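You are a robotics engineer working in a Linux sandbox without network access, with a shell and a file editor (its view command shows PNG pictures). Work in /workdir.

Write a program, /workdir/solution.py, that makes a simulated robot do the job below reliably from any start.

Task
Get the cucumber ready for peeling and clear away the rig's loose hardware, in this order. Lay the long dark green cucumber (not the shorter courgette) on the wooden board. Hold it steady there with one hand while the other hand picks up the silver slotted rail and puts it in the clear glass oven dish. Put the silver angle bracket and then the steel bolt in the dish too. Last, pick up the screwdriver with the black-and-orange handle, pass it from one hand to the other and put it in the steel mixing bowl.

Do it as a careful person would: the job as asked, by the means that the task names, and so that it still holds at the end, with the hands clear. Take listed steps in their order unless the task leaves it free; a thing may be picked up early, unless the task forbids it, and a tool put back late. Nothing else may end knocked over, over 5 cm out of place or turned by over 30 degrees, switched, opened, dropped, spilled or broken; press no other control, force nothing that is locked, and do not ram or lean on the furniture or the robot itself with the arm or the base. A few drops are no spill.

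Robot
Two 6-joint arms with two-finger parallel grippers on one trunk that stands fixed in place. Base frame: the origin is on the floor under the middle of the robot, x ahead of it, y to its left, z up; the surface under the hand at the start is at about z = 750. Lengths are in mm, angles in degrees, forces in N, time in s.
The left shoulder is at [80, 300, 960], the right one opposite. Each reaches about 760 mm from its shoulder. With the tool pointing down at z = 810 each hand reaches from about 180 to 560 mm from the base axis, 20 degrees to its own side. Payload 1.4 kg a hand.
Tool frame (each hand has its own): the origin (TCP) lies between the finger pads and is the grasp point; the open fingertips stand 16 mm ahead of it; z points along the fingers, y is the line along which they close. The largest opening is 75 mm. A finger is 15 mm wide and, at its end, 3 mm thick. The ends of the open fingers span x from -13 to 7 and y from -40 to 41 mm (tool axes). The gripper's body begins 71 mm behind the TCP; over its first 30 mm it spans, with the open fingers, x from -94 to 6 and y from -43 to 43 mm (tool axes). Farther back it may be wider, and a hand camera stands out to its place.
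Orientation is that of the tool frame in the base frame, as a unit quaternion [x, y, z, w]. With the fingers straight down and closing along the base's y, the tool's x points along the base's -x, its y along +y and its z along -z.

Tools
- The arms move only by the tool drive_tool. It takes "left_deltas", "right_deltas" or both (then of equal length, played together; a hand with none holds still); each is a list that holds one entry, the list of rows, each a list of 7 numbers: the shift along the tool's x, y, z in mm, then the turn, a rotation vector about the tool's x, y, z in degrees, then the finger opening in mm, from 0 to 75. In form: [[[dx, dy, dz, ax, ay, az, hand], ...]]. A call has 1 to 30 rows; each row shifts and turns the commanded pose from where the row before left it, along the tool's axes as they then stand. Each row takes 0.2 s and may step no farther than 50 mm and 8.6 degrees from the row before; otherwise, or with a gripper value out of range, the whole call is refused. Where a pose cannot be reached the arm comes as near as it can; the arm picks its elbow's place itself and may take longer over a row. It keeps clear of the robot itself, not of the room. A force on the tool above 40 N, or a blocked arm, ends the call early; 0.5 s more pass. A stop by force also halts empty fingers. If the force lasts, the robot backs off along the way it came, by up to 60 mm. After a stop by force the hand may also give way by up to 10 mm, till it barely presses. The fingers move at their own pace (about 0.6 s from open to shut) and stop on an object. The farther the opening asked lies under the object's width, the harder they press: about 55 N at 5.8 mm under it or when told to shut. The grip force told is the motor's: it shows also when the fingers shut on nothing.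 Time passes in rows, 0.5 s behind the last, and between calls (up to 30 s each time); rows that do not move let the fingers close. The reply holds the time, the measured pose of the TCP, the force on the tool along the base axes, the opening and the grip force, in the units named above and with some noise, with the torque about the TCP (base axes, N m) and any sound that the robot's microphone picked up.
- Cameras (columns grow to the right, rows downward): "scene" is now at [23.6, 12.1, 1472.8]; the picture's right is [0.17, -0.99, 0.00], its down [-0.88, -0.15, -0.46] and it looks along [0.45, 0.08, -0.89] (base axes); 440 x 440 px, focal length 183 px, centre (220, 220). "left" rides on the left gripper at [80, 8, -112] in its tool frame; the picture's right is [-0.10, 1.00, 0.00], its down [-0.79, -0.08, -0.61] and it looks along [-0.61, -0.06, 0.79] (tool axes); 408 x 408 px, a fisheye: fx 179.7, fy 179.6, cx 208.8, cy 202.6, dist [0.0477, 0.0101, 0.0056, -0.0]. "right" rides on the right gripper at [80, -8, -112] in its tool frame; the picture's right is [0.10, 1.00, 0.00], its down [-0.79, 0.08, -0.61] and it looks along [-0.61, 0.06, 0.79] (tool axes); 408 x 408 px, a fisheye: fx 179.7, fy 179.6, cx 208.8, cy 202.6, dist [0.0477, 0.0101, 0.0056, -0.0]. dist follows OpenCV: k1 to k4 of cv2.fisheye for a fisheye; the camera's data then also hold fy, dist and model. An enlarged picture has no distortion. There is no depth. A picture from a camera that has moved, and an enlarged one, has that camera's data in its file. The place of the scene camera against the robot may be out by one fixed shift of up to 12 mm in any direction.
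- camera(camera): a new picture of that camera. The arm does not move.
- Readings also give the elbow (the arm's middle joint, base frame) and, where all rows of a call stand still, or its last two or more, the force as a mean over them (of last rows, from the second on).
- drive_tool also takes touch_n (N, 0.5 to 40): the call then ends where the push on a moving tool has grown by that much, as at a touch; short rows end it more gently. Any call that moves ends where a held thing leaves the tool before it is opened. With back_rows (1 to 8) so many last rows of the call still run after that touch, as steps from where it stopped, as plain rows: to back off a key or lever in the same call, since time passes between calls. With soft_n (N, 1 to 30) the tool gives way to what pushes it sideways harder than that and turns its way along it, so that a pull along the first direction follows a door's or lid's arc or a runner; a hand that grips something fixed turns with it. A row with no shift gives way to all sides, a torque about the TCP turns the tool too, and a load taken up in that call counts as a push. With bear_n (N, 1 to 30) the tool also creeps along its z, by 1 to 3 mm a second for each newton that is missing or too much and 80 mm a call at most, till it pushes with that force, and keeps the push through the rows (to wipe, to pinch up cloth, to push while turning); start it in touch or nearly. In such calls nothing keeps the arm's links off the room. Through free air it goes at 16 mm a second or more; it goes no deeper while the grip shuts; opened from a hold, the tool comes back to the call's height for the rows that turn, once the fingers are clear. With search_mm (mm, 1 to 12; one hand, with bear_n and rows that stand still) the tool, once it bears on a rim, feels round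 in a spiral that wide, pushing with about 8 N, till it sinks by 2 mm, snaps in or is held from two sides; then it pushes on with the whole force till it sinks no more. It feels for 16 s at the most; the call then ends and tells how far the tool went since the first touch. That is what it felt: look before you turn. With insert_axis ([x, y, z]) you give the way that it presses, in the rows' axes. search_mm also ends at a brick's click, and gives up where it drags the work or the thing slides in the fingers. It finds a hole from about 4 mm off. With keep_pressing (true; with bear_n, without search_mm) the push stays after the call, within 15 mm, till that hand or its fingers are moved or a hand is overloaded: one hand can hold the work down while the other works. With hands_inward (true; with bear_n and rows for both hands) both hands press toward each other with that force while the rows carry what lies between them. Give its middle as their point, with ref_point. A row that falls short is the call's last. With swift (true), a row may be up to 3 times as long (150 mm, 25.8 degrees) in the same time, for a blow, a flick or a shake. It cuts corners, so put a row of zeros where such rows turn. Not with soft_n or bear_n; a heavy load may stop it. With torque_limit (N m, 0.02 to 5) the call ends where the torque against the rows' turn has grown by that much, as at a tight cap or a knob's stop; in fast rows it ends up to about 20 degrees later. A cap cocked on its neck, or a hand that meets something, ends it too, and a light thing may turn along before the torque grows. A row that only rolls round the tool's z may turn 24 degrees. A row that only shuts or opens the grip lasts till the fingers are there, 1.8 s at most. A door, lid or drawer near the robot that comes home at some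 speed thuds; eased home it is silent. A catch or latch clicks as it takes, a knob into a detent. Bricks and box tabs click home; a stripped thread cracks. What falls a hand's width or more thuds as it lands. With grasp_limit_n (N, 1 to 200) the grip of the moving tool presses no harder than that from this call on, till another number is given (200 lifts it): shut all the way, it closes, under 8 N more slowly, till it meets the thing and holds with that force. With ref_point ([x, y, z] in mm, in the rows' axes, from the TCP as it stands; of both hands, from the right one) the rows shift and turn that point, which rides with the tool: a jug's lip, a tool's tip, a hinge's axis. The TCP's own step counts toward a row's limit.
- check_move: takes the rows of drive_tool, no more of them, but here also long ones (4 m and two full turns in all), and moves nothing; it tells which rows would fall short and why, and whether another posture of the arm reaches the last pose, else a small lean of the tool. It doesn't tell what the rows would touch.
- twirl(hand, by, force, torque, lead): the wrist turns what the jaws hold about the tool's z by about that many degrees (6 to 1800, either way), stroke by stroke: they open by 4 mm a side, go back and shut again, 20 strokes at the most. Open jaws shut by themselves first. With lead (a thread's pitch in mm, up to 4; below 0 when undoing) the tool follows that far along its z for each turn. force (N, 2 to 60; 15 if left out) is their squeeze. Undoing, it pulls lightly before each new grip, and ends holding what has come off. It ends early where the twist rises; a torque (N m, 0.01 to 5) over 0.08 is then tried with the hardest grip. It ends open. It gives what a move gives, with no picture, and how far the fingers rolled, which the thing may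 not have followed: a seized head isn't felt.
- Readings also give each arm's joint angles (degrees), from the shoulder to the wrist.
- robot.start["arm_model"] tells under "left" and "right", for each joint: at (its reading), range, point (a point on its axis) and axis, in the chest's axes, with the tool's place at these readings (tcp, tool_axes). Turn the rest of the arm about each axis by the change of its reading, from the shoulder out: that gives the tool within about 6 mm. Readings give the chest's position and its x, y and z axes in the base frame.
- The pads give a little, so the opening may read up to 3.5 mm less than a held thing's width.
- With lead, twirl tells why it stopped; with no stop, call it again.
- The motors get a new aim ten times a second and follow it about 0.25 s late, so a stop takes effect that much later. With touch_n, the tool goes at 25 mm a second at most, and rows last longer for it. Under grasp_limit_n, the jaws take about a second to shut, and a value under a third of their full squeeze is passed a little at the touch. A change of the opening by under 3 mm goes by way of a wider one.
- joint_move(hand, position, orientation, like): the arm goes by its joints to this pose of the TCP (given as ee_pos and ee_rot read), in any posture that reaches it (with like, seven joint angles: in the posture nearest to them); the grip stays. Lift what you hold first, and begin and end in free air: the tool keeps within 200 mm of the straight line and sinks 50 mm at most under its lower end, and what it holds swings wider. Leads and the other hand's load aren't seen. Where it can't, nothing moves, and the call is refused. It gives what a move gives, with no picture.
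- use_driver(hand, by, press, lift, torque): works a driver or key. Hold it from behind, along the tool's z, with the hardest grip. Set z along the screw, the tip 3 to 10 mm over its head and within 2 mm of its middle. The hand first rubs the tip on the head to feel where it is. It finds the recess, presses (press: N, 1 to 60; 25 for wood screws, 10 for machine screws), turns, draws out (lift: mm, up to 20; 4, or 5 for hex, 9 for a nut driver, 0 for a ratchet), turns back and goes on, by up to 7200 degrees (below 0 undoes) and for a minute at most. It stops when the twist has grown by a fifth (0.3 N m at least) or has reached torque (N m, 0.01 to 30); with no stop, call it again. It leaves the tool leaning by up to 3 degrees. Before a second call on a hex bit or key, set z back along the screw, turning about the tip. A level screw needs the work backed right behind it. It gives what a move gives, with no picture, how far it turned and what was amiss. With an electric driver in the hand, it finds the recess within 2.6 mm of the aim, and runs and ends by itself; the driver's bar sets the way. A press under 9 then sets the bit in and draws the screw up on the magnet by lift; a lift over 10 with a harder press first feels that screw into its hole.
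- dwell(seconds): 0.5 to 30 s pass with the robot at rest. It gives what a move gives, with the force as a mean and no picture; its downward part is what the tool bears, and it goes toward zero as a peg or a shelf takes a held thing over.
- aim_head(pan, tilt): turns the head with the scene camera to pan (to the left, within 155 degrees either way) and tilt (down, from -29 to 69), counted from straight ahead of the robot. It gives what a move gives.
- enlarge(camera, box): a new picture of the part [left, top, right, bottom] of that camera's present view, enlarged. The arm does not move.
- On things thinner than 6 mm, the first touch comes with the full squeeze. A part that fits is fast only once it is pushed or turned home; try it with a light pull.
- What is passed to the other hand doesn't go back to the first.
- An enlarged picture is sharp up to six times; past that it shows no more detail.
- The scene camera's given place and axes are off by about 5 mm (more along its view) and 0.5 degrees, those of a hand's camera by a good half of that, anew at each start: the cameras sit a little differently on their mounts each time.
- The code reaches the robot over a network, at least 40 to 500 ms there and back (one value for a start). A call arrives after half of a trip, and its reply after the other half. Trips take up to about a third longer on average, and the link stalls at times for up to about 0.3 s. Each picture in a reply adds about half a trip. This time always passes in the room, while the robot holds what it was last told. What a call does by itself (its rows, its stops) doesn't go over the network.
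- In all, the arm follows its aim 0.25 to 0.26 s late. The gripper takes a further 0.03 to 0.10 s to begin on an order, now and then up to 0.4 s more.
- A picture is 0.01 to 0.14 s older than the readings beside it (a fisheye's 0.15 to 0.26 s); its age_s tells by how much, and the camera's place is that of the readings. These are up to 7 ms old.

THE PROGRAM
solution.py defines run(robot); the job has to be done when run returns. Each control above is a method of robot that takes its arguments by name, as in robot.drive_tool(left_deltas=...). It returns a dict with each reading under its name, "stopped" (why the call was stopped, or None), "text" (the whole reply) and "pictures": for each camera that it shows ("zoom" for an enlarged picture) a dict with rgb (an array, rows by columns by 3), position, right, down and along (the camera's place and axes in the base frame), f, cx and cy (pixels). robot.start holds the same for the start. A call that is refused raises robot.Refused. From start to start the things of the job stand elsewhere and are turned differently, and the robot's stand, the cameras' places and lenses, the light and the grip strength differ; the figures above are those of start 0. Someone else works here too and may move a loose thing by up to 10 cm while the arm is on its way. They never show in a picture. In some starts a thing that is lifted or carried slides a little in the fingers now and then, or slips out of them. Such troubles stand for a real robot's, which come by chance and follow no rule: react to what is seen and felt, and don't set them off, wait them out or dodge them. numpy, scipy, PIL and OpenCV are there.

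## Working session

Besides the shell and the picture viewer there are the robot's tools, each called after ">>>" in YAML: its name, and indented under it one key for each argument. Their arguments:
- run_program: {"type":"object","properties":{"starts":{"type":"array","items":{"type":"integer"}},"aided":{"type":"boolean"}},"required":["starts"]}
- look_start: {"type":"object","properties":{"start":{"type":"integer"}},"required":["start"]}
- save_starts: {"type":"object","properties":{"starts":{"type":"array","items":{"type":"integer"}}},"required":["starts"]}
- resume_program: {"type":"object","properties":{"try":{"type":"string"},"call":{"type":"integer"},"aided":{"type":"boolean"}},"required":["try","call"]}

Start 0 reads:
clock: 0.0
left_ee_pos: [397.0, 299.5, 885.2]
left_ee_rot: [0.005, 1.0, 0.004, 0.0]
left_force: [-0.1, -0.9, -0.4]
left_torque: [0.03, -0.02, -0.01]
left_width: 74.9
left_grasp_force: 0.0
left_joint angles: [0.4, 26.7, 0.0, 93.2, 60.1, 90.5, -0.2]
left_elbow: [199.0, 299.0, 1195.9]
right_ee_pos: [397.4, -299.5, 884.3]
right_ee_rot: [-0.005, 1.0, -0.003, 0.001]
right_force: [0.2, -0.4, -0.4]
right_torque: [-0.06, 0.0, 0.03]
right_width: 74.9
right_grasp_force: 0.0
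right_joint angles: [0.3, 26.8, 0.0, 93.3, 59.8, 90.4, -0.3]
right_elbow: [199.2, -299.0, 1196.1]
chest position: [-0.0, -0.0, 960.0]
chest axes: [[1.0, 0.0, 0.0], [0.0, 1.0, 0.0], [0.0, 0.0, 1.0]]
head pan, tilt: [9.8, 62.7]
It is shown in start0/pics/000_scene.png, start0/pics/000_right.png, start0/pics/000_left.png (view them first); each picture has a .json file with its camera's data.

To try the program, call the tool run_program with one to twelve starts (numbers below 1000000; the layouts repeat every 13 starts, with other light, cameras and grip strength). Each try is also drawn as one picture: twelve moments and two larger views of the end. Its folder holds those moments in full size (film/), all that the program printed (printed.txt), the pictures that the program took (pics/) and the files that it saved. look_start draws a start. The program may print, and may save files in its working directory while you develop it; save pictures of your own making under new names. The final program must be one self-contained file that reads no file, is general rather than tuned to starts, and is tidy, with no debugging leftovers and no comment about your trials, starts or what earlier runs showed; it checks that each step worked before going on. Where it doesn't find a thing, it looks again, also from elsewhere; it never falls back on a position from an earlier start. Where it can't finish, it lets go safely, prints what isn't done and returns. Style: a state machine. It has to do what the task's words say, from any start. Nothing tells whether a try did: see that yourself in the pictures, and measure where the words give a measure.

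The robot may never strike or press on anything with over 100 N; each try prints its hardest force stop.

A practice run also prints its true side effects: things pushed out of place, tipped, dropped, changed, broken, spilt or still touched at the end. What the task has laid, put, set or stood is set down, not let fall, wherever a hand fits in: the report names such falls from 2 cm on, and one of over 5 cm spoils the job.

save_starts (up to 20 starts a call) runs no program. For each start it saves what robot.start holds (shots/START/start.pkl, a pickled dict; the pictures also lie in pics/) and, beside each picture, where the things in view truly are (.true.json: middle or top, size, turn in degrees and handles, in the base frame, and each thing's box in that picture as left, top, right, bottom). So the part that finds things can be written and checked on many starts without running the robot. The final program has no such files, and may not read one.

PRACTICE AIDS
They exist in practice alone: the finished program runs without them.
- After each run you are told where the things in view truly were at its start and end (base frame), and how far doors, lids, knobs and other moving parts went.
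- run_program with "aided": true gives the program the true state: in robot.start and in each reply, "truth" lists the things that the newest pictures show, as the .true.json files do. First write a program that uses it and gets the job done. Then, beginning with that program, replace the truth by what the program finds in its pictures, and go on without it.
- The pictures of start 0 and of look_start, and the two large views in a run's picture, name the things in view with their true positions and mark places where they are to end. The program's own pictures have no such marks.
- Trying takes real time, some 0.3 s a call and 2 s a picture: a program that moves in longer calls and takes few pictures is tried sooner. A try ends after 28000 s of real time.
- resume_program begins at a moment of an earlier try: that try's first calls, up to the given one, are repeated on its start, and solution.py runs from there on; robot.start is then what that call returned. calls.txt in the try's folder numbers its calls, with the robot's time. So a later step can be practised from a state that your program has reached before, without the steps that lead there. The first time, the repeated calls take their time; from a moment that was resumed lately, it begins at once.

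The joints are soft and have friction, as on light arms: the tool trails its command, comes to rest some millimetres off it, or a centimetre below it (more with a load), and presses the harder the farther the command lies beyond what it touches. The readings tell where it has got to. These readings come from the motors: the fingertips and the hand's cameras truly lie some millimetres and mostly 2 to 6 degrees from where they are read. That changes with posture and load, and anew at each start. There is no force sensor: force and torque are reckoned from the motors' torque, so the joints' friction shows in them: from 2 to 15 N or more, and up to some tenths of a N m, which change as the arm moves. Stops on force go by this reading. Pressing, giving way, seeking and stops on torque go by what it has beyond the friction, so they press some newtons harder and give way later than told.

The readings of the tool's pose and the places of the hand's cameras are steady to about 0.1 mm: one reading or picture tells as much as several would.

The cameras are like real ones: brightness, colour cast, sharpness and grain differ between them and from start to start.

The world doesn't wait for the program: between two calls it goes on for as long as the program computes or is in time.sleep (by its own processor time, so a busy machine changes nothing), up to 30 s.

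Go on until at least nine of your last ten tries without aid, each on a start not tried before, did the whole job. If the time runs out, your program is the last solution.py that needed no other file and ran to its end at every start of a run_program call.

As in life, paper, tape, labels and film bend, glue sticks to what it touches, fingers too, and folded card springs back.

```bash
cd /workdir; ls -laR . | head -50; cat start0/pics/*.json; nproc; free -g; python3 -c "import numpy, scipy, cv2, PIL; print(numpy.__version__, scipy.__version__, cv2.__version__, PIL.__version__)"; pip list 2>/dev/null
```

```text
.:
total 16
drwxr-xr-x  4 agent agent 4096 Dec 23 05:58 .
drwxr-xr-x 22 root  root  4096 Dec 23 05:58 ..
drwxr-xr-x  2 agent agent 4096 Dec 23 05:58 pics
drwxr-xr-x  3 agent agent 4096 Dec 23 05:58 start0

./pics:
total 8
drwxr-xr-x 2 agent agent 4096 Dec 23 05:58 .
drwxr-xr-x 4 agent agent 4096 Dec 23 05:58 ..

./start0:
total 12
drwxr-xr-x 3 agent agent 4096 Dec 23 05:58 .
drwxr-xr-x 4 agent agent 4096 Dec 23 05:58 ..
drwxr-xr-x 2 agent agent 4096 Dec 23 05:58 pics

./start0/pics:
total 824
drwxr-xr-x 2 agent agent   4096 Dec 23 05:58 .
drwxr-xr-x 3 agent agent   4096 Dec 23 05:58 ..
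-rw-r--r-- 1 agent agent    269 Jan  1  1970 000_left.json
-rw-r--r-- 1 agent agent 234115 Jan  1  1970 000_left.png
-rw-r--r-- 1 agent agent    269 Jan  1  1970 000_right.json
-rw-r--r-- 1 agent agent 249707 Jan  1  1970 000_right.png
-rw-r--r-- 1 agent agent    193 Jan  1  1970 000_scene.json
-rw-r--r-- 1 agent agent 332472 Jan  1  1970 000_scene.png
{"position": [316.7, 307.1, 997.3], "right": [0.1076, 0.9942, 0.0096], "down": [0.7857, -0.0909, 0.6119], "along": [0.6092, -0.0582, -0.7909], "f": 179.7, "cx": 208.8, "cy": 202.6, "fy": 179.6, "dist": [0.0477, 0.0101, 0.0056, -0.0], "model": "fisheye", "age_s": 0.167}{"position": [316.6, -308.4, 996.7], "right": [-0.1088, 0.994, -0.0067], "down": [0.7845, 0.0901, 0.6135], "along": [0.6106, 0.0615, -0.7896], "f": 179.7, "cx": 208.8, "cy": 202.6, "fy": 179.6, "dist": [0.0477, 0.0101, 0.0056, -0.0], "model": "fisheye", "age_s": 0.243}{"position": [23.6, 12.1, 1472.8], "right": [0.1703, -0.9854, 0.0], "down": [-0.8753, -0.1513, -0.4593], "along": [0.4526, 0.0782, -0.8883], "f": 183.3, "cx": 220.0, "cy": 220.0, "age_s": 0.03}2
               total        used        free      shared  buff/cache   available
Mem:               3           0           3           0           0           3
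Swap:              0           0           0
2.3.5 1.16.1 4.12.0 12.3.0
```

View /workdir/start0/pics/000_scene.png

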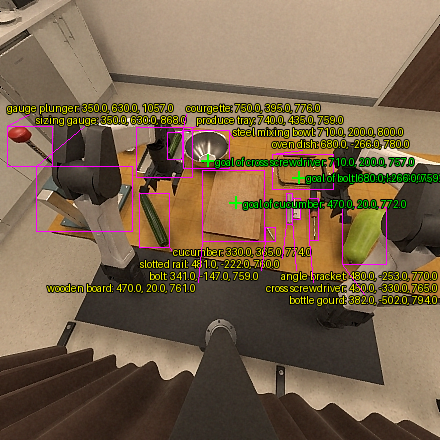

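View /workdir/start0/pics/000_right.png

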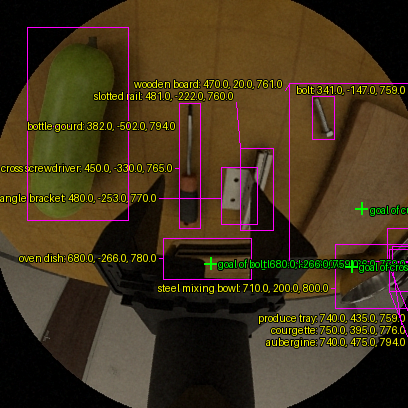

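View /workdir/start0/pics/000_left.png

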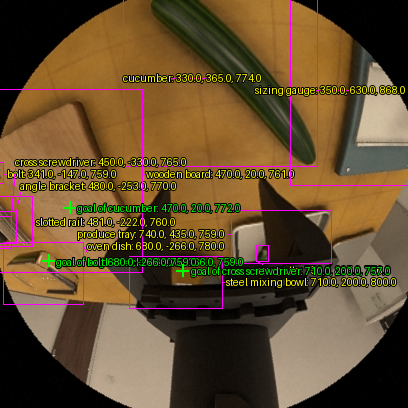

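>>> save_starts:
  starts: [0,1,2,3,4,5,6,7,8,9,10,11,12,13,14,15,16,17,18,19]

```text
shots/0: start.pkl, pics/000_scene.true.json, pics/000_right.true.json, pics/000_left.true.json
shots/1: start.pkl, pics/000_scene.true.json, pics/000_right.true.json, pics/000_left.true.json
shots/2: start.pkl, pics/000_scene.true.json, pics/000_right.true.json, pics/000_left.true.json
shots/3: start.pkl, pics/000_scene.true.json, pics/000_right.true.json, pics/000_left.true.json
shots/4: start.pkl, pics/000_scene.true.json, pics/000_right.true.json, pics/000_left.true.json
shots/5: start.pkl, pics/000_scene.true.json, pics/000_right.true.json, pics/000_left.true.json
shots/6: start.pkl, pics/000_scene.true.json, pics/000_right.true.json, pics/000_left.true.json
shots/7: start.pkl, pics/000_scene.true.json, pics/000_right.true.json, pics/000_left.true.json
shots/8: start.pkl, pics/000_scene.true.json, pics/000_right.true.json, pics/000_left.true.json
shots/9: start.pkl, pics/000_scene.true.json, pics/000_right.true.json, pics/000_left.true.json
shots/10: start.pkl, pics/000_scene.true.json, pics/000_right.true.json, pics/000_left.true.json
shots/11: start.pkl, pics/000_scene.true.json, pics/000_right.true.json, pics/000_left.true.json
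shots/12: start.pkl, pics/000_scene.true.json, pics/000_right.true.json, pics/000_left.true.json
shots/13: start.pkl, pics/000_scene.true.json, pics/000_right.true.json, pics/000_left.true.json
shots/14: start.pkl, pics/000_scene.true.json, pics/000_right.true.json, pics/000_left.true.json
shots/15: start.pkl, pics/000_scene.true.json, pics/000_right.true.json, pics/000_left.true.json
shots/16: start.pkl, pics/000_scene.true.json, pics/000_right.true.json, pics/000_left.true.json
shots/17: start.pkl, pics/000_scene.true.json, pics/000_right.true.json, pics/000_left.true.json
shots/18: start.pkl, pics/000_scene.true.json, pics/000_right.true.json, pics/000_left.true.json
shots/19: start.pkl, pics/000_scene.true.json, pics/000_right.true.json, pics/000_left.true.json
```

```bash
cd /workdir; ls -la shots/0 shots/0/pics; cat shots/0/pics/000_scene.true.json; python3 -c "
import pickle
d=pickle.load(open('shots/0/start.pkl','rb'))
for k,v in d.items():
    if k=='pictures':
        for c,p in v.items():
            print(c,{a:(b if a!='rgb' else b.shape) for a,b in p.items()})
    else: print(k,repr(v))
"
```

```text
shots/0:
total 1560
drwxr-xr-x  3 agent agent    4096 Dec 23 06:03 .
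drwxr-xr-x 22 agent agent    4096 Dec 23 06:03 ..
drwxr-xr-x  2 agent agent    4096 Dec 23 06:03 pics
-rw-r--r--  1 agent agent 1584454 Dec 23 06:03 start.pkl

shots/0/pics:
total 824
drwxr-xr-x 2 agent agent   4096 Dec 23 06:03 .
drwxr-xr-x 3 agent agent   4096 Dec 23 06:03 ..
-rw-r--r-- 1 agent agent    269 Jan  1  1970 000_left.json
-rw-r--r-- 1 agent agent 226278 Jan  1  1970 000_left.png
-rw-r--r-- 1 agent agent   2562 Jan  1  1970 000_left.true.json
-rw-r--r-- 1 agent agent    269 Jan  1  1970 000_right.json
-rw-r--r-- 1 agent agent 248449 Jan  1  1970 000_right.png
-rw-r--r-- 1 agent agent   2567 Jan  1  1970 000_right.true.json
-rw-r--r-- 1 agent agent    193 Jan  1  1970 000_scene.json
-rw-r--r-- 1 agent agent 328171 Jan  1  1970 000_scene.png
-rw-r--r-- 1 agent agent   2625 Jan  1  1970 000_scene.true.json
{"time_s": 0.0, "things": [{"name": "cucumber", "centre": [330.0, 365.0, 774.0], "size": [296.0, 47.0, 49.0], "yaw": 39.0, "tilt": 0, "foot_top_z": [750.0, 799.0], "box": [139, 193, 169, 247]}, {"name": "board", "top": [470.0, 20.0, 772.0], "size": [313.0, 216.0], "yaw": 180.0}, {"name": "slotted rail", "centre": [481.0, -222.0, 760.0], "size": [20.0, 150.0, 20.0], "yaw": 90.0, "tilt": 0, "foot_top_z": [750.0, 770.0], "box": [286, 193, 292, 224]}, {"name": "oven dish", "centre": [680.0, -266.0, 780.0], "size": [280.0, 180.0, 60.0], "yaw": 96.0, "tilt": 0, "foot_top_z": [750.0, 810.0], "handles": [[693.0, -397.0, 806.0], [667.0, -135.0, 806.0]], "box": [272, 154, 333, 189]}, {"name": "angle bracket", "centre": [480.0, -253.0, 770.0], "size": [40.0, 80.0, 40.0], "yaw": 90.0, "tilt": 0, "foot_top_z": [750.0, 790.0], "box": [292, 198, 300, 219]}, {"name": "bolt", "centre": [341.0, -147.0, 759.0], "size": [58.0, 20.0, 17.0], "yaw": -145.0, "tilt": 0, "foot_top_z":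 [750.0, 767.0], "box": [265, 227, 275, 241]}, {"name": "cross screwdriver", "centre": [450.0, -330.0, 765.0], "size": [204.0, 34.0, 31.0], "yaw": -180.0, "tilt": 0, "foot_top_z": [750.0, 781.0], "handles": [[506.0, -330.0, 765.0]], "box": [309, 198, 318, 240]}, {"name": "steel mixing bowl", "centre": [710.0, 200.0, 800.0], "size": [220.0, 217.0, 100.0], "yaw": 90.0, "tilt": 0, "foot_top_z": [750.0, 850.0], "box": [183, 130, 229, 168]}, {"name": "bottle gourd", "centre": [382.0, -502.0, 794.0], "size": [280.0, 104.0, 98.0], "yaw": 151.0, "tilt": 4, "foot_top_z": [735.0, 853.0], "box": [342, 207, 386, 264]}, {"name": "wooden board", "centre": [470.0, 20.0, 761.0], "size": [340.0, 240.0, 22.0], "yaw": 180.0, "tilt": 0, "foot_top_z": [750.0, 772.0], "box": [202, 170, 264, 241]}, {"name": "sizing gauge", "centre": [350.0, 630.0, 868.0], "size": [220.0, 250.0, 236.0], "yaw": 90.0, "tilt": 0, "foot_top_z": [750.0, 986.0], "box": [36, 166, 132, 231]}, {"name": "gauge plunger", "centre": [350.0, 630.0, 1057.0], "handles": [[350.0, 630.0, 1144.0]], "moves": "slides", "axis": [0.0, 0.0, -1.0], "now": -0.0, "shut_open": [0.0, 123.0], "box": [7, 126, 52, 166]}, {"name": "produce tray", "centre": [740.0, 435.0, 759.0], "size": [360.0, 220.0, 18.0], "yaw": -179.0, "tilt": 0, "foot_top_z": [750.0, 768.0], "box": [136, 127, 192, 177]}, {"name": "courgette", "centre": [750.0, 395.0, 776.0], "size": [208.0, 46.0, 45.0], "yaw": 178.0, "tilt": 0, "foot_top_z": [754.0, 799.0], "box": [167, 132, 182, 159]}, {"name": "aubergine", "centre": [740.0, 475.0, 794.0], "size": [211.0, 80.0, 80.0], "yaw": -177.0, "tilt": 0, "foot_top_z": [754.0, 834.0]}]}stopped None
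text 'clock: 0.0\nleft_ee_pos: [397.0, 299.5, 885.2]\nleft_ee_rot: [0.005, 1.0, 0.004, 0.0]\nleft_force: [-0.1, -0.9, -0.4]\nleft_torque: [0.03, -0.02, -0.01]\nleft_width: 74.9\nleft_grasp_force: 0.0\nleft_joint angles: [0.4, 26.7, 0.0, 93.2, 60.1, 90.5, -0.2]\nleft_elbow: [199.0, 299.0, 1195.9]\nright_ee_pos: [397.4, -299.5, 884.3]\nright_ee_rot: [-0.005, 1.0, -0.003, 0.001]\nright_force: [0.2, -0.4, -0.4]\nright_torque: [-0.06, 0.0, 0.03]\nright_width: 74.9\nright_grasp_force: 0.0\nright_joint angles: [0.3, 26.8, 0.0, 93.3, 59.8, 90.4, -0.3]\nright_elbow: [199.2, -299.0, 1196.1]\nchest position: [-0.0, -0.0, 960.0]\nchest axes: [[1.0, 0.0, 0.0], [0.0, 1.0, 0.0], [0.0, 0.0, 1.0]]\nhead pan, tilt: [9.8, 62.7]'
clock 0.0
left_ee_pos [397.0, 299.5, 885.2]
left_ee_rot [0.005, 1.0, 0.004, 0.0]
left_force [-0.1, -0.9, -0.4]
left_torque [0.03, -0.02, -0.01]
left_width 74.9
left_grasp_force 0.0
left_joint angles [0.4, 26.7, 0.0, 93.2, 60.1, 90.5, -0.2]
left_elbow [199.0, 299.0, 1195.9]
right_ee_pos [397.4, -299.5, 884.3]
right_ee_rot [-0.005, 1.0, -0.003, 0.001]
right_force [0.2, -0.4, -0.4]
right_torque [-0.06, 0.0, 0.03]
right_width 74.9
right_grasp_force 0.0
right_joint angles [0.3, 26.8, 0.0, 93.3, 59.8, 90.4, -0.3]
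right_elbow [199.2, -299.0, 1196.1]
chest position [-0.0, -0.0, 960.0]
chest axes [[1.0, 0.0, 0.0], [0.0, 1.0, 0.0], [0.0, 0.0, 1.0]]
head pan, tilt [9.8, 62.7]
scene {'position': array([  23.6,   12.1, 1472.8]), 'right': array([ 0.1703, -0.9854,  0.    ]), 'down': array([-0.8753, -0.1513, -0.4593]), 'along': array([ 0.4526,  0.0782, -0.8883]), 'f': 183.3, 'cx': 220.0, 'cy': 220.0, 'age_s': 0.03, 'rgb': (440, 440, 3)}
right {'position': array([ 316.6, -308.4,  996.7]), 'right': array([-0.1088,  0.994 , -0.0067]), 'down': array([0.7845, 0.0901, 0.6135]), 'along': array([ 0.6106,  0.0615, -0.7896]), 'f': 179.7, 'cx': 208.8, 'cy': 202.6, 'fy': 179.6, 'dist': array([ 0.0477,  0.0101,  0.0056, -0.    ]), 'model': 'fisheye', 'age_s': 0.243, 'rgb': (408, 408, 3)}
left {'position': array([316.7, 307.1, 997.3]), 'right': array([0.1076, 0.9942, 0.0096]), 'down': array([ 0.7857, -0.0909,  0.6119]), 'along': array([ 0.6092, -0.0582, -0.7909]), 'f': 179.7, 'cx': 208.8, 'cy': 202.6, 'fy': 179.6, 'dist': array([ 0.0477,  0.0101,  0.0056, -0.    ]), 'model': 'fisheye', 'age_s': 0.167, 'rgb': (408, 408, 3)}
arm_model {'left': {'at': [0.41, 26.72, 0.0, 93.22, 60.11, 90.51, -0.21], 'range': [[-148.0, 173.0], [-88.0, 118.0], [0.0, 0.0], [2.0, 175.0], [-88.0, 88.0], [2.0, 178.0], [-118.0, 118.0]], 'point': [[60.0, 300.0, -40.9], [80.0, 299.8, 0.0], [80.0, 299.8, 0.0], [198.7, 299.0, 235.8], [440.9, 297.3, 165.5], [480.4, 297.0, 91.5], [440.9, 297.6, 56.2]], 'axis': [[0.0, 0.0, -1.0], [0.0071, 1.0, 0.0], [0.0, 0.0, 0.0], [0.0071, 1.0, 0.0], [0.0071, 1.0, 0.0], [1.0, -0.0071, -0.0008], [0.0007, -0.009, 1.0]], 'slides': [False, False, False, False, False, False, False], 'tcp': [396.8, 299.3, -74.7], 'tool_axes': [[-0.9999, 0.0108, 0.0008], [0.0108, 0.9999, 0.009], [-0.0007, 0.009, -1.0]]}, 'right':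 {'at': [0.3, 26.8, 0.0, 93.3, 59.84, 90.4, -0.31], 'range': [[-148.0, 173.0], [-88.0, 118.0], [0.0, 0.0], [2.0, 175.0], [-88.0, 88.0], [2.0, 178.0], [-118.0, 118.0]], 'point': [[60.0, -300.0, -40.9], [80.0, -299.9, 0.0], [80.0, -299.9, 0.0], [199.0, -299.2, 235.6], [441.1, -298.0, 164.7], [480.7, -297.8, 90.7], [441.2, -298.2, 55.4]], 'axis': [[0.0, 0.0, 1.0], [-0.0053, 1.0, 0.0], [0.0, 0.0, 0.0], [-0.0053, 1.0, 0.0], [-0.0053, 1.0, 0.0], [-1.0, -0.0053, -0.001], [0.0011, -0.007, -1.0]], 'slides': [False, False, False, False, False, False, False], 'tcp': [397.3, -299.6, -75.7], 'tool_axes': [[-0.9999, -0.0107, -0.001], [-0.0107, 0.9999, -0.007], [0.0011, -0.007, -1.0]]}}
```

```bash
cd /workdir; mkdir -p dev view; cat > dev/mont.py <<'E'
import sys
from PIL import Image, ImageDraw
def mont(files,out,cols=3,scale=1.0,crop=None,labels=None):
    ims=[Image.open(f).convert('RGB') if isinstance(f,str) else f for f in files]
    if crop: ims=[i.crop(crop) for i in ims]
    ims=[i.resize((int(i.width*scale),int(i.height*scale)),Image.LANCZOS) for i in ims]
    w=max(i.width for i in ims);h=max(i.height for i in ims)
    rows=(len(ims)+cols-1)//cols
    M=Image.new('RGB',(w*cols,h*rows))
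    for k,i in enumerate(ims):
        M.paste(i,((k%cols)*w,(k//cols)*h))
        lab=labels[k] if labels else (files[k][-30:] if isinstance(files[k],str) else str(k))
        ImageDraw.Draw(M).text(((k%cols)*w+3,(k//cols)*h+3),lab,fill=(255,255,0))
    M.save(out)
if __name__=='__main__':
    mont(sys.argv[4:],sys.argv[1],int(sys.argv[2]),float(sys.argv[3]))
E
python3 -c "
import sys; sys.path.insert(0,'dev')
from mont import mont
mont([f'shots/{i}/pics/000_scene.png' for i in range(0,6)],'view/a.png',2,2.0,(0,90,440,340))
mont([f'shots/{i}/pics/000_scene.png' for i in range(6,14)],'view/b.png',2,2.0,(0,90,440,340))
"
```

```text
(no output)
```

View /workdir/view/a.png

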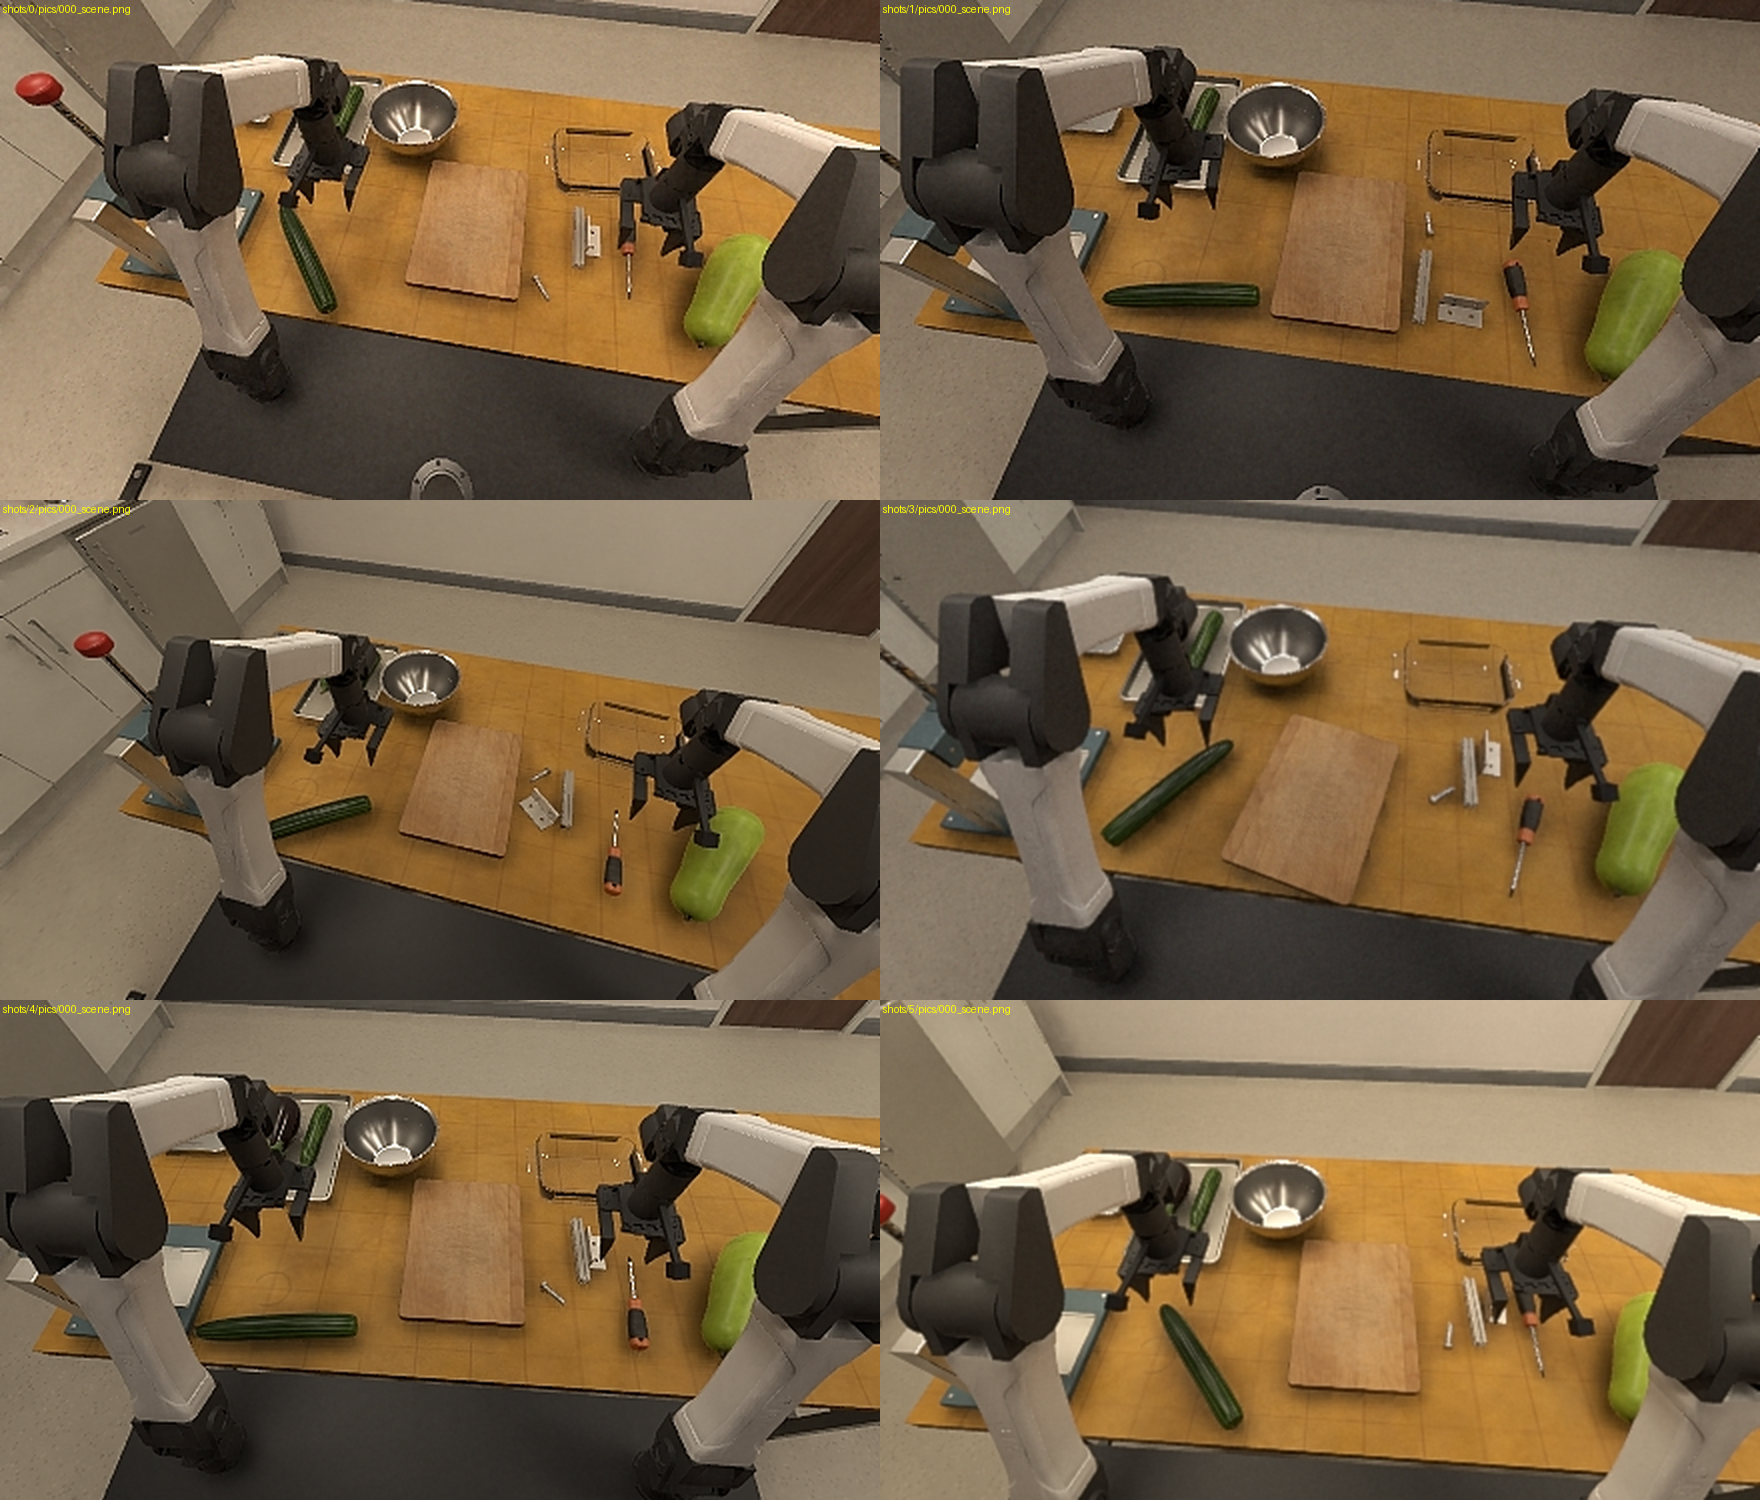

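View /workdir/view/b.png

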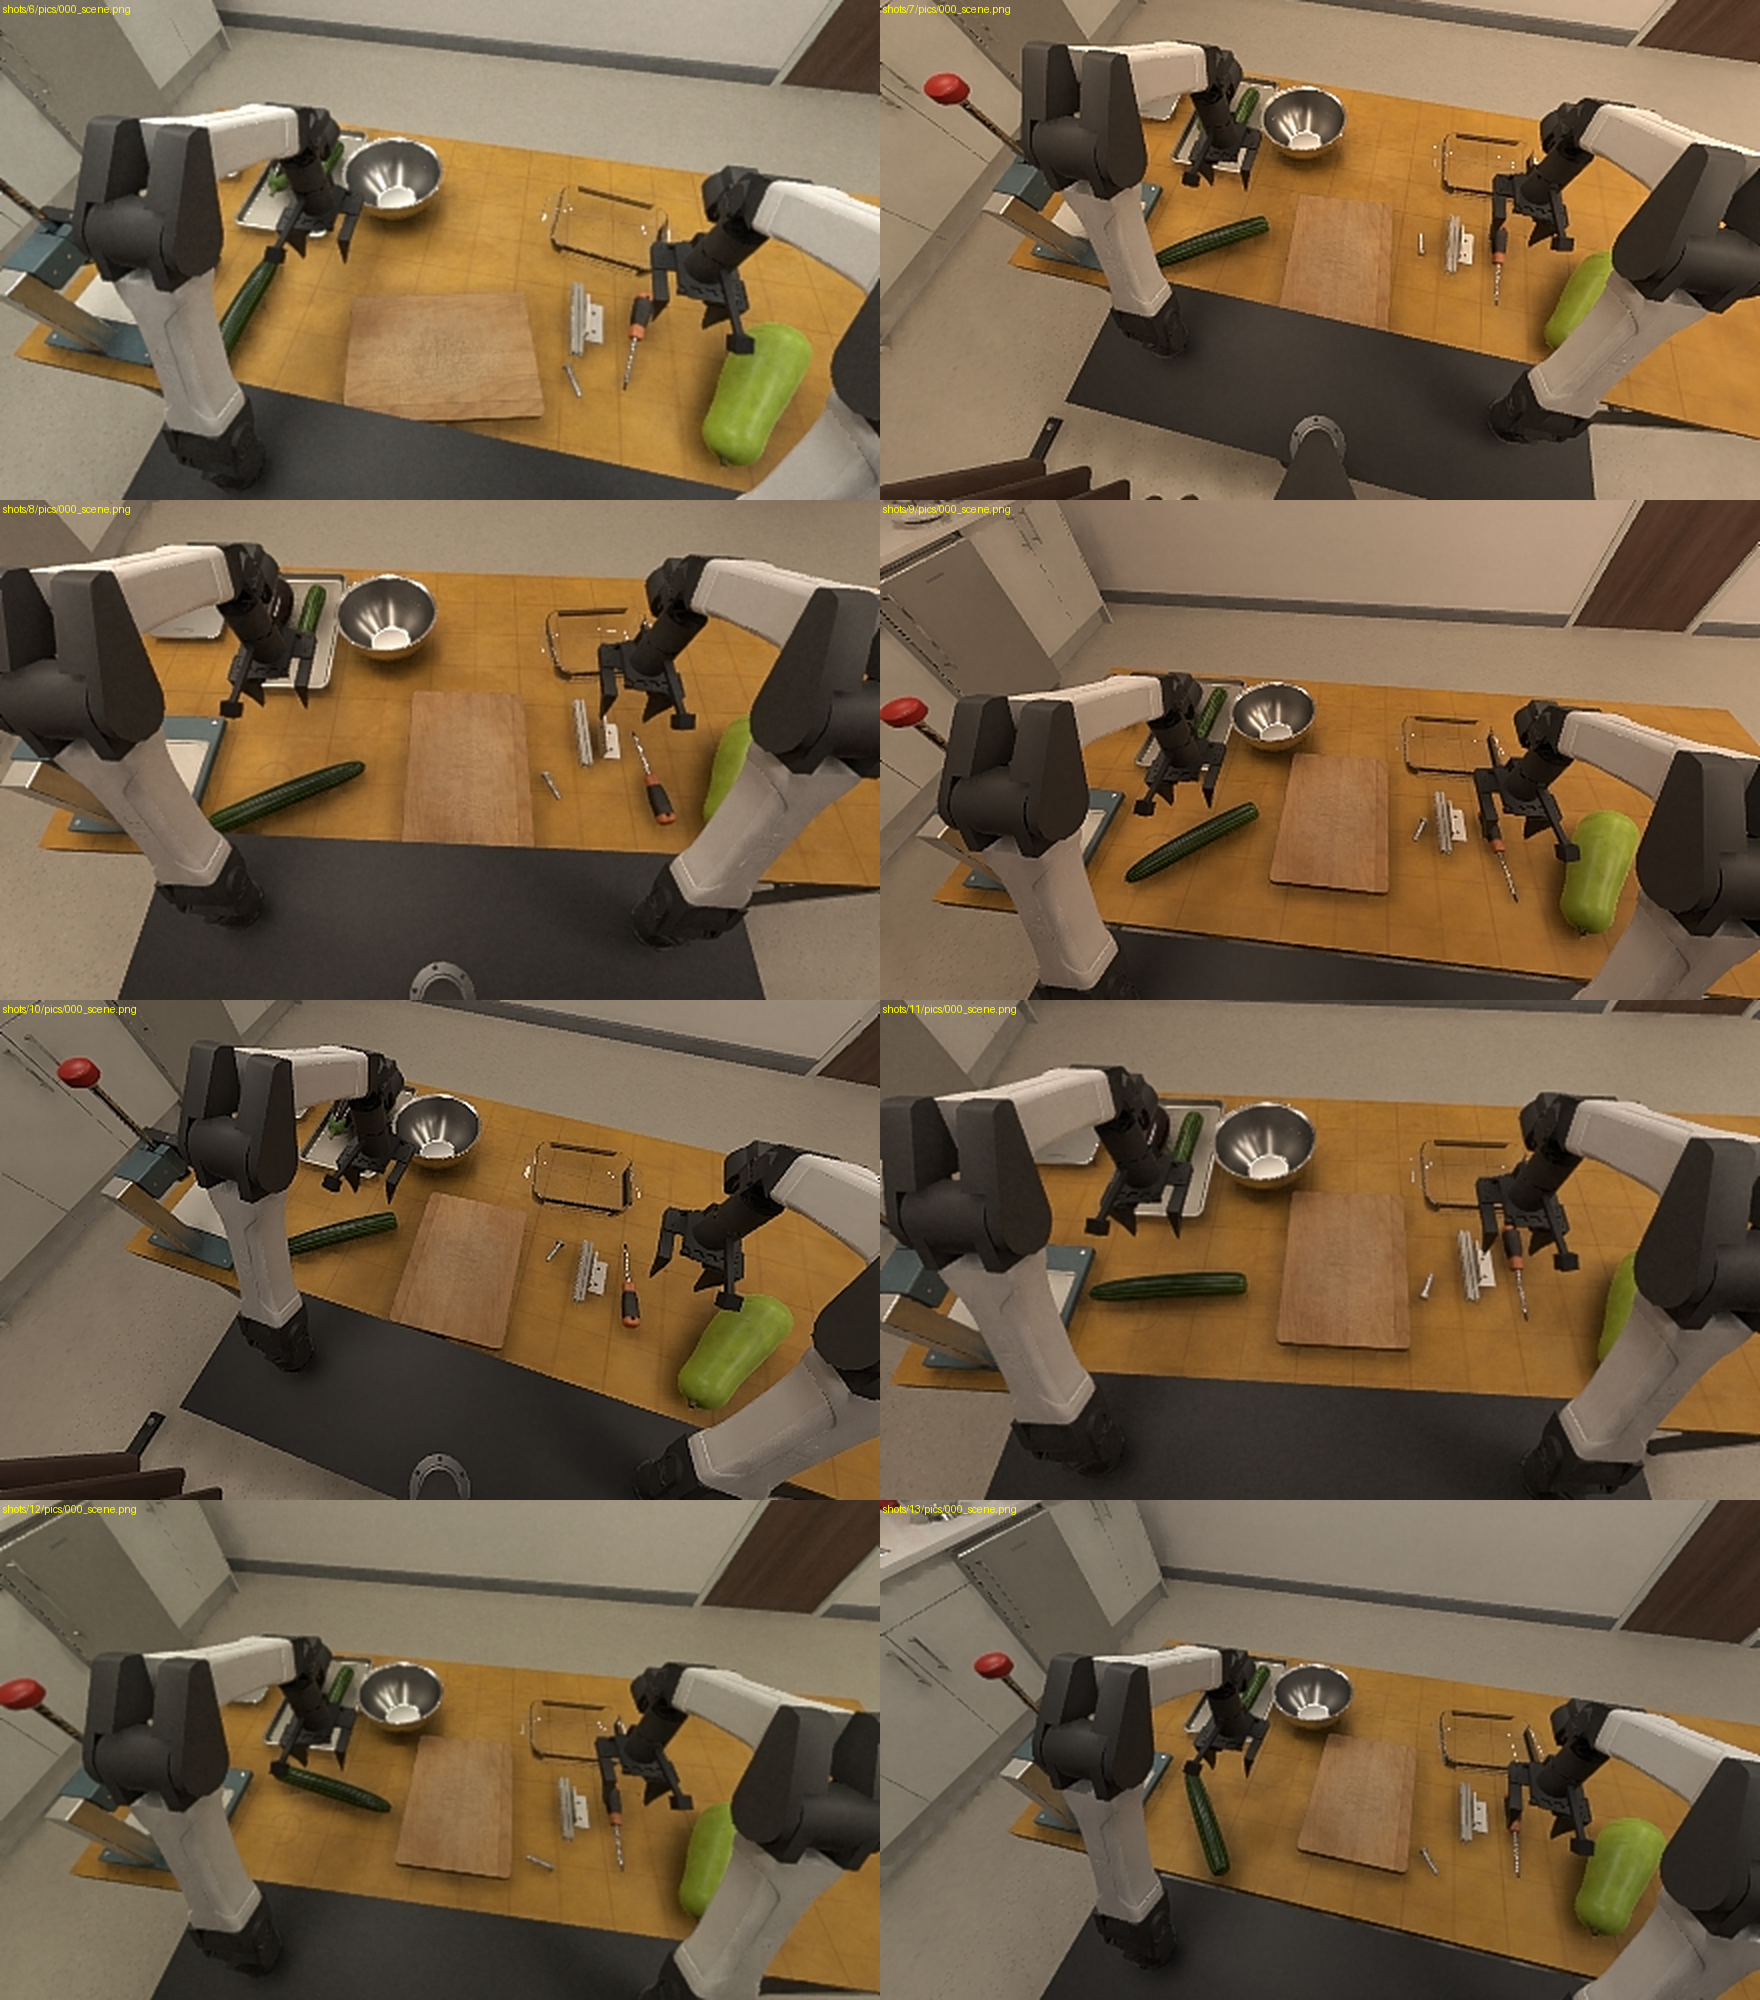

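```bash
cd /workdir; python3 -c "
import json,pickle
T={}
for i in range(20):
    th={}
    for c in ['scene','left','right']:
        for t in json.load(open(f'shots/{i}/pics/000_{c}.true.json'))['things']: th[t['name']]=t
    T[i]=th
names=[]
for i in T:
    for n in T[i]:
        if n not in names: names.append(n)
for n in names:
    if n in('board','gauge plunger'): continue
    print(n)
    for i in range(14):
        t=T[i].get(n)
        if t: print('  ',i,[int(v) for v in t.get('centre')],[int(v) for v in t.get('size')],int(t.get('yaw')),t.get('tilt'))
for i in range(20):
    d=pickle.load(open(f'shots/{i}/start.pkl','rb'))
    print(i,d['left_ee_pos'],d['chest position'],d['head pan, tilt'],d['pictures']['scene']['position'],d['pictures']['scene']['f'],d['pictures']['left']['f'])
"
```

```text
cucumber
   0 [330, 365, 774] [296, 47, 49] 39 0
   1 [264, 309, 774] [296, 47, 49] 98 0
   2 [274, 394, 774] [296, 47, 49] 123 0
   3 [361, 343, 774] [296, 47, 49] -34 0
   4 [264, 308, 774] [296, 47, 49] 96 0
   5 [338, 263, 774] [296, 47, 49] 41 0
   6 [302, 461, 774] [296, 47, 49] -2 0
   7 [298, 344, 774] [296, 47, 49] 125 0
   8 [263, 300, 774] [296, 47, 49] -62 0
   9 [370, 312, 774] [296, 47, 49] 130 0
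   10 [331, 386, 774] [296, 47, 49] 126 0
   11 [346, 302, 774] [296, 47, 49] 97 0
   12 [401, 317, 774] [296, 47, 49] -102 0
   13 [330, 365, 774] [296, 47, 49] 39 0
slotted rail
   0 [481, -222, 760] [20, 150, 20] 90 0
   1 [353, -141, 760] [20, 150, 20] 86 0
   2 [481, -172, 760] [20, 150, 20] 90 0
   3 [481, -222, 760] [20, 150, 20] 90 0
   4 [481, -272, 760] [20, 150, 20] 90 0
   5 [481, -272, 760] [20, 150, 20] 90 0
   6 [431, -172, 760] [20, 150, 20] 90 0
   7 [431, -222, 760] [20, 150, 20] 90 0
   8 [431, -272, 760] [20, 150, 20] 90 0
   9 [481, -222, 760] [20, 150, 20] 90 0
   10 [431, -172, 760] [20, 150, 20] 90 0
   11 [431, -272, 760] [20, 150, 20] 90 0
   12 [431, -222, 760] [20, 150, 20] 90 0
   13 [481, -222, 760] [20, 150, 20] 90 0
oven dish
   0 [680, -266, 780] [280, 180, 60] 96 0
   1 [630, -250, 780] [280, 180, 60] 90 0
   2 [679, -318, 780] [280, 180, 60] -96 0
   3 [706, -195, 780] [280, 180, 60] 92 0
   4 [680, -300, 780] [280, 180, 60] 90 0
   5 [664, -361, 780] [280, 180, 60] 88 0
   6 [637, -224, 780] [280, 180, 60] 81 0
   7 [653, -283, 780] [280, 180, 60] -87 0
   8 [642, -325, 780] [280, 180, 60] -84 0
   9 [680, -250, 780] [280, 180, 60] 90 0
   10 [658, -120, 780] [280, 180, 60] 97 0
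   11 [630, -300, 780] [280, 180, 60] 90 0
   12 [630, -250, 780] [280, 180, 60] 90 0
   13 [680, -266, 780] [280, 180, 60] 96 0
angle bracket
   0 [480, -253, 770] [40, 80, 40] 90 0
   1 [307, -214, 770] [40, 80, 40] -3 0
   2 [430, -107, 770] [40, 80, 40] -45 0
   3 [523, -269, 770] [40, 80, 40] 85 0
   4 [480, -303, 770] [40, 80, 40] 90 0
   5 [500, -321, 770] [40, 80, 40] 82 0
   6 [430, -203, 770] [40, 80, 40] 90 0
   7 [430, -253, 770] [40, 80, 40] 90 0
   8 [416, -328, 770] [40, 80, 40] 87 0
   9 [480, -253, 770] [40, 80, 40] 90 0
   10 [430, -203, 770] [40, 80, 40] 90 0
   11 [430, -303, 770] [40, 80, 40] 90 0
   12 [430, -253, 770] [40, 80, 40] 90 0
   13 [480, -253, 770] [40, 80, 40] 90 0
bolt
   0 [341, -147, 759] [58, 20, 17] -145 0
   1 [497, -152, 759] [58, 20, 17] 4 0
   2 [532, -105, 759] [58, 20, 17] 134 0
   3 [422, -170, 759] [58, 20, 17] -51 0
   4 [375, -209, 759] [58, 20, 17] -132 0
   5 [422, -216, 759] [58, 20, 17] -15 0
   6 [306, -169, 759] [58, 20, 17] -154 0
   7 [415, -150, 759] [58, 20, 17] 6 0
   8 [309, -200, 759] [58, 20, 17] -154 0
   9 [455, -171, 759] [58, 20, 17] 154 0
   10 [461, -103, 759] [58, 20, 17] 158 0
   11 [381, -190, 759] [58, 20, 17] -23 0
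   12 [297, -162, 759] [58, 20, 17] 70 0
   13 [341, -147, 759] [58, 20, 17] -145 0
cross screwdriver
   0 [450, -330, 765] [204, 34, 31] -180 0
   1 [326, -327, 765] [204, 34, 31] -171 0
   2 [381, -275, 765] [204, 34, 31] -5 0
   3 [340, -312, 765] [204, 34, 31] 163 0
   4 [371, -365, 765] [204, 34, 31] -5 0
   5 [450, -380, 765] [204, 34, 31] -180 0
   6 [406, -280, 765] [204, 34, 31] 168 0
   7 [400, -330, 765] [204, 34, 31] -180 0
   8 [339, -393, 765] [204, 34, 31] 7 0
   9 [416, -335, 765] [204, 34, 31] -171 0
   10 [433, -269, 765] [204, 34, 31] 8 0
   11 [423, -368, 765] [204, 34, 31] -179 0
   12 [400, -330, 765] [204, 34, 31] -180 0
   13 [450, -330, 765] [204, 34, 31] -180 0
steel mixing bowl
   0 [710, 200, 800] [220, 217, 100] 90 0
   1 [660, 200, 800] [220, 217, 100] 90 0
   2 [710, 250, 800] [220, 217, 100] 90 0
   3 [710, 200, 800] [220, 217, 100] 90 0
   4 [710, 150, 800] [220, 217, 100] 90 0
   5 [710, 150, 800] [220, 217, 100] 90 0
   6 [660, 250, 800] [220, 217, 100] 90 0
   7 [660, 200, 800] [220, 217, 100] 90 0
   8 [660, 150, 800] [220, 217, 100] 90 0
   9 [710, 200, 800] [220, 217, 100] 90 0
   10 [660, 250, 800] [220, 217, 100] 90 0
   11 [660, 150, 800] [220, 217, 100] 90 0
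   12 [660, 200, 800] [220, 217, 100] 90 0
   13 [710, 200, 800] [220, 217, 100] 90 0
bottle gourd
   0 [382, -502, 794] [280, 104, 98] 151 4
   1 [332, -502, 794] [280, 104, 98] 151 4
   2 [382, -452, 794] [280, 104, 98] 151 4
   3 [382, -502, 794] [280, 104, 98] 151 4
   4 [382, -552, 794] [280, 104, 98] 151 4
   5 [382, -552, 794] [280, 104, 98] 151 4
   6 [332, -452, 794] [280, 104, 98] 151 4
   7 [332, -502, 794] [280, 104, 98] 151 4
   8 [332, -552, 794] [280, 104, 98] 151 4
   9 [382, -502, 794] [280, 104, 98] 151 4
   10 [332, -452, 794] [280, 104, 98] 151 4
   11 [332, -552, 794] [280, 104, 98] 151 4
   12 [332, -502, 794] [280, 104, 98] 151 4
   13 [382, -502, 794] [280, 104, 98] 151 4
wooden board
   0 [470, 20, 761] [340, 240, 22] 180 0
   1 [420, 20, 761] [340, 240, 22] 180 0
   2 [470, 70, 761] [340, 240, 22] 180 0
   3 [379, 68, 761] [340, 240, 22] -13 0
   4 [470, -30, 761] [340, 240, 22] 180 0
   5 [470, -30, 761] [340, 240, 22] 180 0
   6 [307, 70, 761] [340, 240, 22] 104 0
   7 [324, 35, 761] [340, 240, 22] -174 0
   8 [344, -35, 761] [340, 240, 22] -179 0
   9 [470, 20, 761] [340, 240, 22] 180 0
   10 [361, 86, 761] [340, 240, 22] 4 0
   11 [420, -30, 761] [340, 240, 22] 180 0
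   12 [420, 20, 761] [340, 240, 22] 180 0
   13 [470, 20, 761] [340, 240, 22] 180 0
sizing gauge
   0 [350, 630, 868] [220, 250, 236] 90 0
   1 [300, 630, 868] [220, 250, 236] 90 0
   2 [350, 680, 868] [220, 250, 236] 90 0
   3 [350, 630, 868] [220, 250, 236] 90 0
   4 [350, 580, 868] [220, 250, 236] 90 0
   5 [350, 580, 868] [220, 250, 236] 90 0
   6 [300, 680, 868] [220, 250, 236] 90 0
   7 [300, 630, 868] [220, 250, 236] 90 0
   8 [300, 580, 868] [220, 250, 236] 90 0
   9 [350, 630, 868] [220, 250, 236] 90 0
   10 [300, 680, 868] [220, 250, 236] 90 0
   11 [300, 580, 868] [220, 250, 236] 90 0
   12 [300, 630, 868] [220, 250, 236] 90 0
   13 [350, 630, 868] [220, 250, 236] 90 0
produce tray
   0 [740, 435, 759] [360, 220, 18] -179 0
   1 [690, 435, 759] [360, 220, 18] -179 0
   2 [740, 485, 759] [360, 220, 18] -179 0
   3 [740, 435, 759] [360, 220, 18] -179 0
   4 [740, 385, 759] [360, 220, 18] -179 0
   5 [740, 385, 759] [360, 220, 18] -179 0
   6 [690, 485, 759] [360, 220, 18] -179 0
   7 [690, 435, 759] [360, 220, 18] -179 0
   8 [690, 385, 759] [360, 220, 18] -179 0
   9 [740, 435, 759] [360, 220, 18] -179 0
   10 [690, 485, 759] [360, 220, 18] -179 0
   11 [690, 385, 759] [360, 220, 18] -179 0
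   12 [690, 435, 759] [360, 220, 18] -179 0
   13 [740, 435, 759] [360, 220, 18] -179 0
courgette
   0 [750, 395, 776] [208, 46, 45] 178 0
   1 [700, 395, 776] [208, 46, 45] 178 0
   2 [750, 445, 776] [208, 46, 45] 178 0
   3 [750, 395, 776] [208, 46, 45] 178 0
   4 [750, 345, 776] [208, 46, 45] 178 0
   5 [750, 345, 776] [208, 46, 45] 178 0
   6 [700, 445, 776] [208, 46, 45] 178 0
   7 [700, 395, 776] [208, 46, 45] 178 0
   8 [700, 345, 776] [208, 46, 45] 178 0
   9 [750, 395, 776] [208, 46, 45] 178 0
   10 [700, 445, 776] [208, 46, 45] 178 0
   11 [700, 345, 776] [208, 46, 45] 178 0
   12 [700, 395, 776] [208, 46, 45] 178 0
   13 [750, 395, 776] [208, 46, 45] 178 0
aubergine
   0 [740, 475, 794] [211, 80, 80] -177 0
   1 [690, 475, 794] [211, 80, 80] -177 0
   2 [740, 525, 794] [211, 80, 80] -177 0
   3 [740, 475, 794] [211, 80, 80] -177 0
   4 [740, 425, 794] [211, 80, 80] -177 0
   5 [740, 425, 794] [211, 80, 80] -177 0
   6 [690, 525, 794] [211, 80, 80] -177 0
   7 [690, 475, 794] [211, 80, 80] -177 0
   8 [690, 425, 794] [211, 80, 80] -177 0
   9 [740, 475, 794] [211, 80, 80] -177 0
   10 [690, 525, 794] [211, 80, 80] -177 0
   11 [690, 425, 794] [211, 80, 80] -177 0
   12 [690, 475, 794] [211, 80, 80] -177 0
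   13 [740, 475, 794] [211, 80, 80] -177 0
0 [397.0, 299.5, 885.2] [-0.0, -0.0, 960.0] [9.8, 62.7] [  23.6   12.1 1472.8] 183.3 179.7
1 [397.0, 296.9, 887.5] [0.1, 0.1, 960.1] [8.5, 62.7] [  23.9   10.4 1472.7] 197.7 179.7
2 [394.7, 302.5, 886.4] [-0.2, -0.1, 960.0] [14.6, 55.5] [  31.8   20.2 1482.1] 170.4 179.7
3 [398.2, 300.1, 885.5] [-0.1, -0.0, 959.9] [8.2, 58.7] [  29.4   10.8 1477.8] 205.6 179.7
4 [398.2, 302.8, 885.3] [-0.1, -0.0, 960.0] [3.5, 60.1] [  28.2    4.5 1476. ] 198.3 179.7
5 [397.6, 299.5, 885.5] [0.1, 0.1, 960.1] [3.4, 52.6] [  37.8    5.  1486.4] 203.7 179.7
6 [396.7, 301.7, 884.8] [0.1, -0.0, 960.1] [11.6, 55.8] [  32.4   16.1 1481.7] 205.1 179.7
7 [397.4, 301.3, 884.7] [-0.1, 0.0, 960.1] [12.9, 65.7] [  18.6   14.8 1469.1] 164.1 179.7
8 [394.0, 300.3, 890.5] [0.0, 0.1, 959.8] [2.1, 64.1] [  22.5    2.5 1470.9] 193.6 179.7
9 [396.6, 300.3, 886.3] [0.0, 0.1, 959.9] [6.5, 50.3] [  40.1    9.8 1489.8] 182.1 179.7
10 [397.3, 300.0, 885.1] [-0.0, 0.1, 960.0] [19.0, 62.9] [  20.5   23.  1472.4] 173.8 179.7
11 [399.3, 301.9, 885.3] [-0.1, -0.0, 960.0] [3.2, 60.4] [  27.8    4.  1475.6] 206.3 179.7
12 [393.8, 302.4, 889.5] [0.0, -0.2, 959.8] [7.2, 55.0] [  34.3   10.1 1482.9] 173.3 179.7
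13 [396.5, 302.8, 885.5] [0.2, 0.2, 960.0] [13.2, 53.7] [  34.5   18.8 1484.7] 171.4 179.7
14 [391.6, 298.4, 884.2] [-0.0, 0.0, 959.8] [7.8, 56.5] [  32.3   10.7 1480.7] 204.1 179.7
15 [395.9, 299.5, 886.6] [0.2, -0.1, 959.8] [13.2, 59.3] [  27.4   17.3 1477. ] 203.5 179.7
16 [398.0, 302.8, 886.4] [0.2, 0.1, 960.0] [6.0, 60.5] [  27.3    7.7 1475.5] 227.7 179.7
17 [398.1, 303.0, 885.1] [0.1, -0.0, 960.0] [5.6, 57.3] [  31.7    7.6 1479.7] 196.5 179.7
18 [397.7, 302.3, 885.5] [0.0, -0.0, 960.1] [1.6, 58.8] [  30.     2.2 1477.6] 212.8 179.7
19 [397.0, 300.9, 884.8] [0.1, 0.0, 960.1] [11.6, 60.6] [  26.1   14.9 1475.4] 214.8 179.7
```

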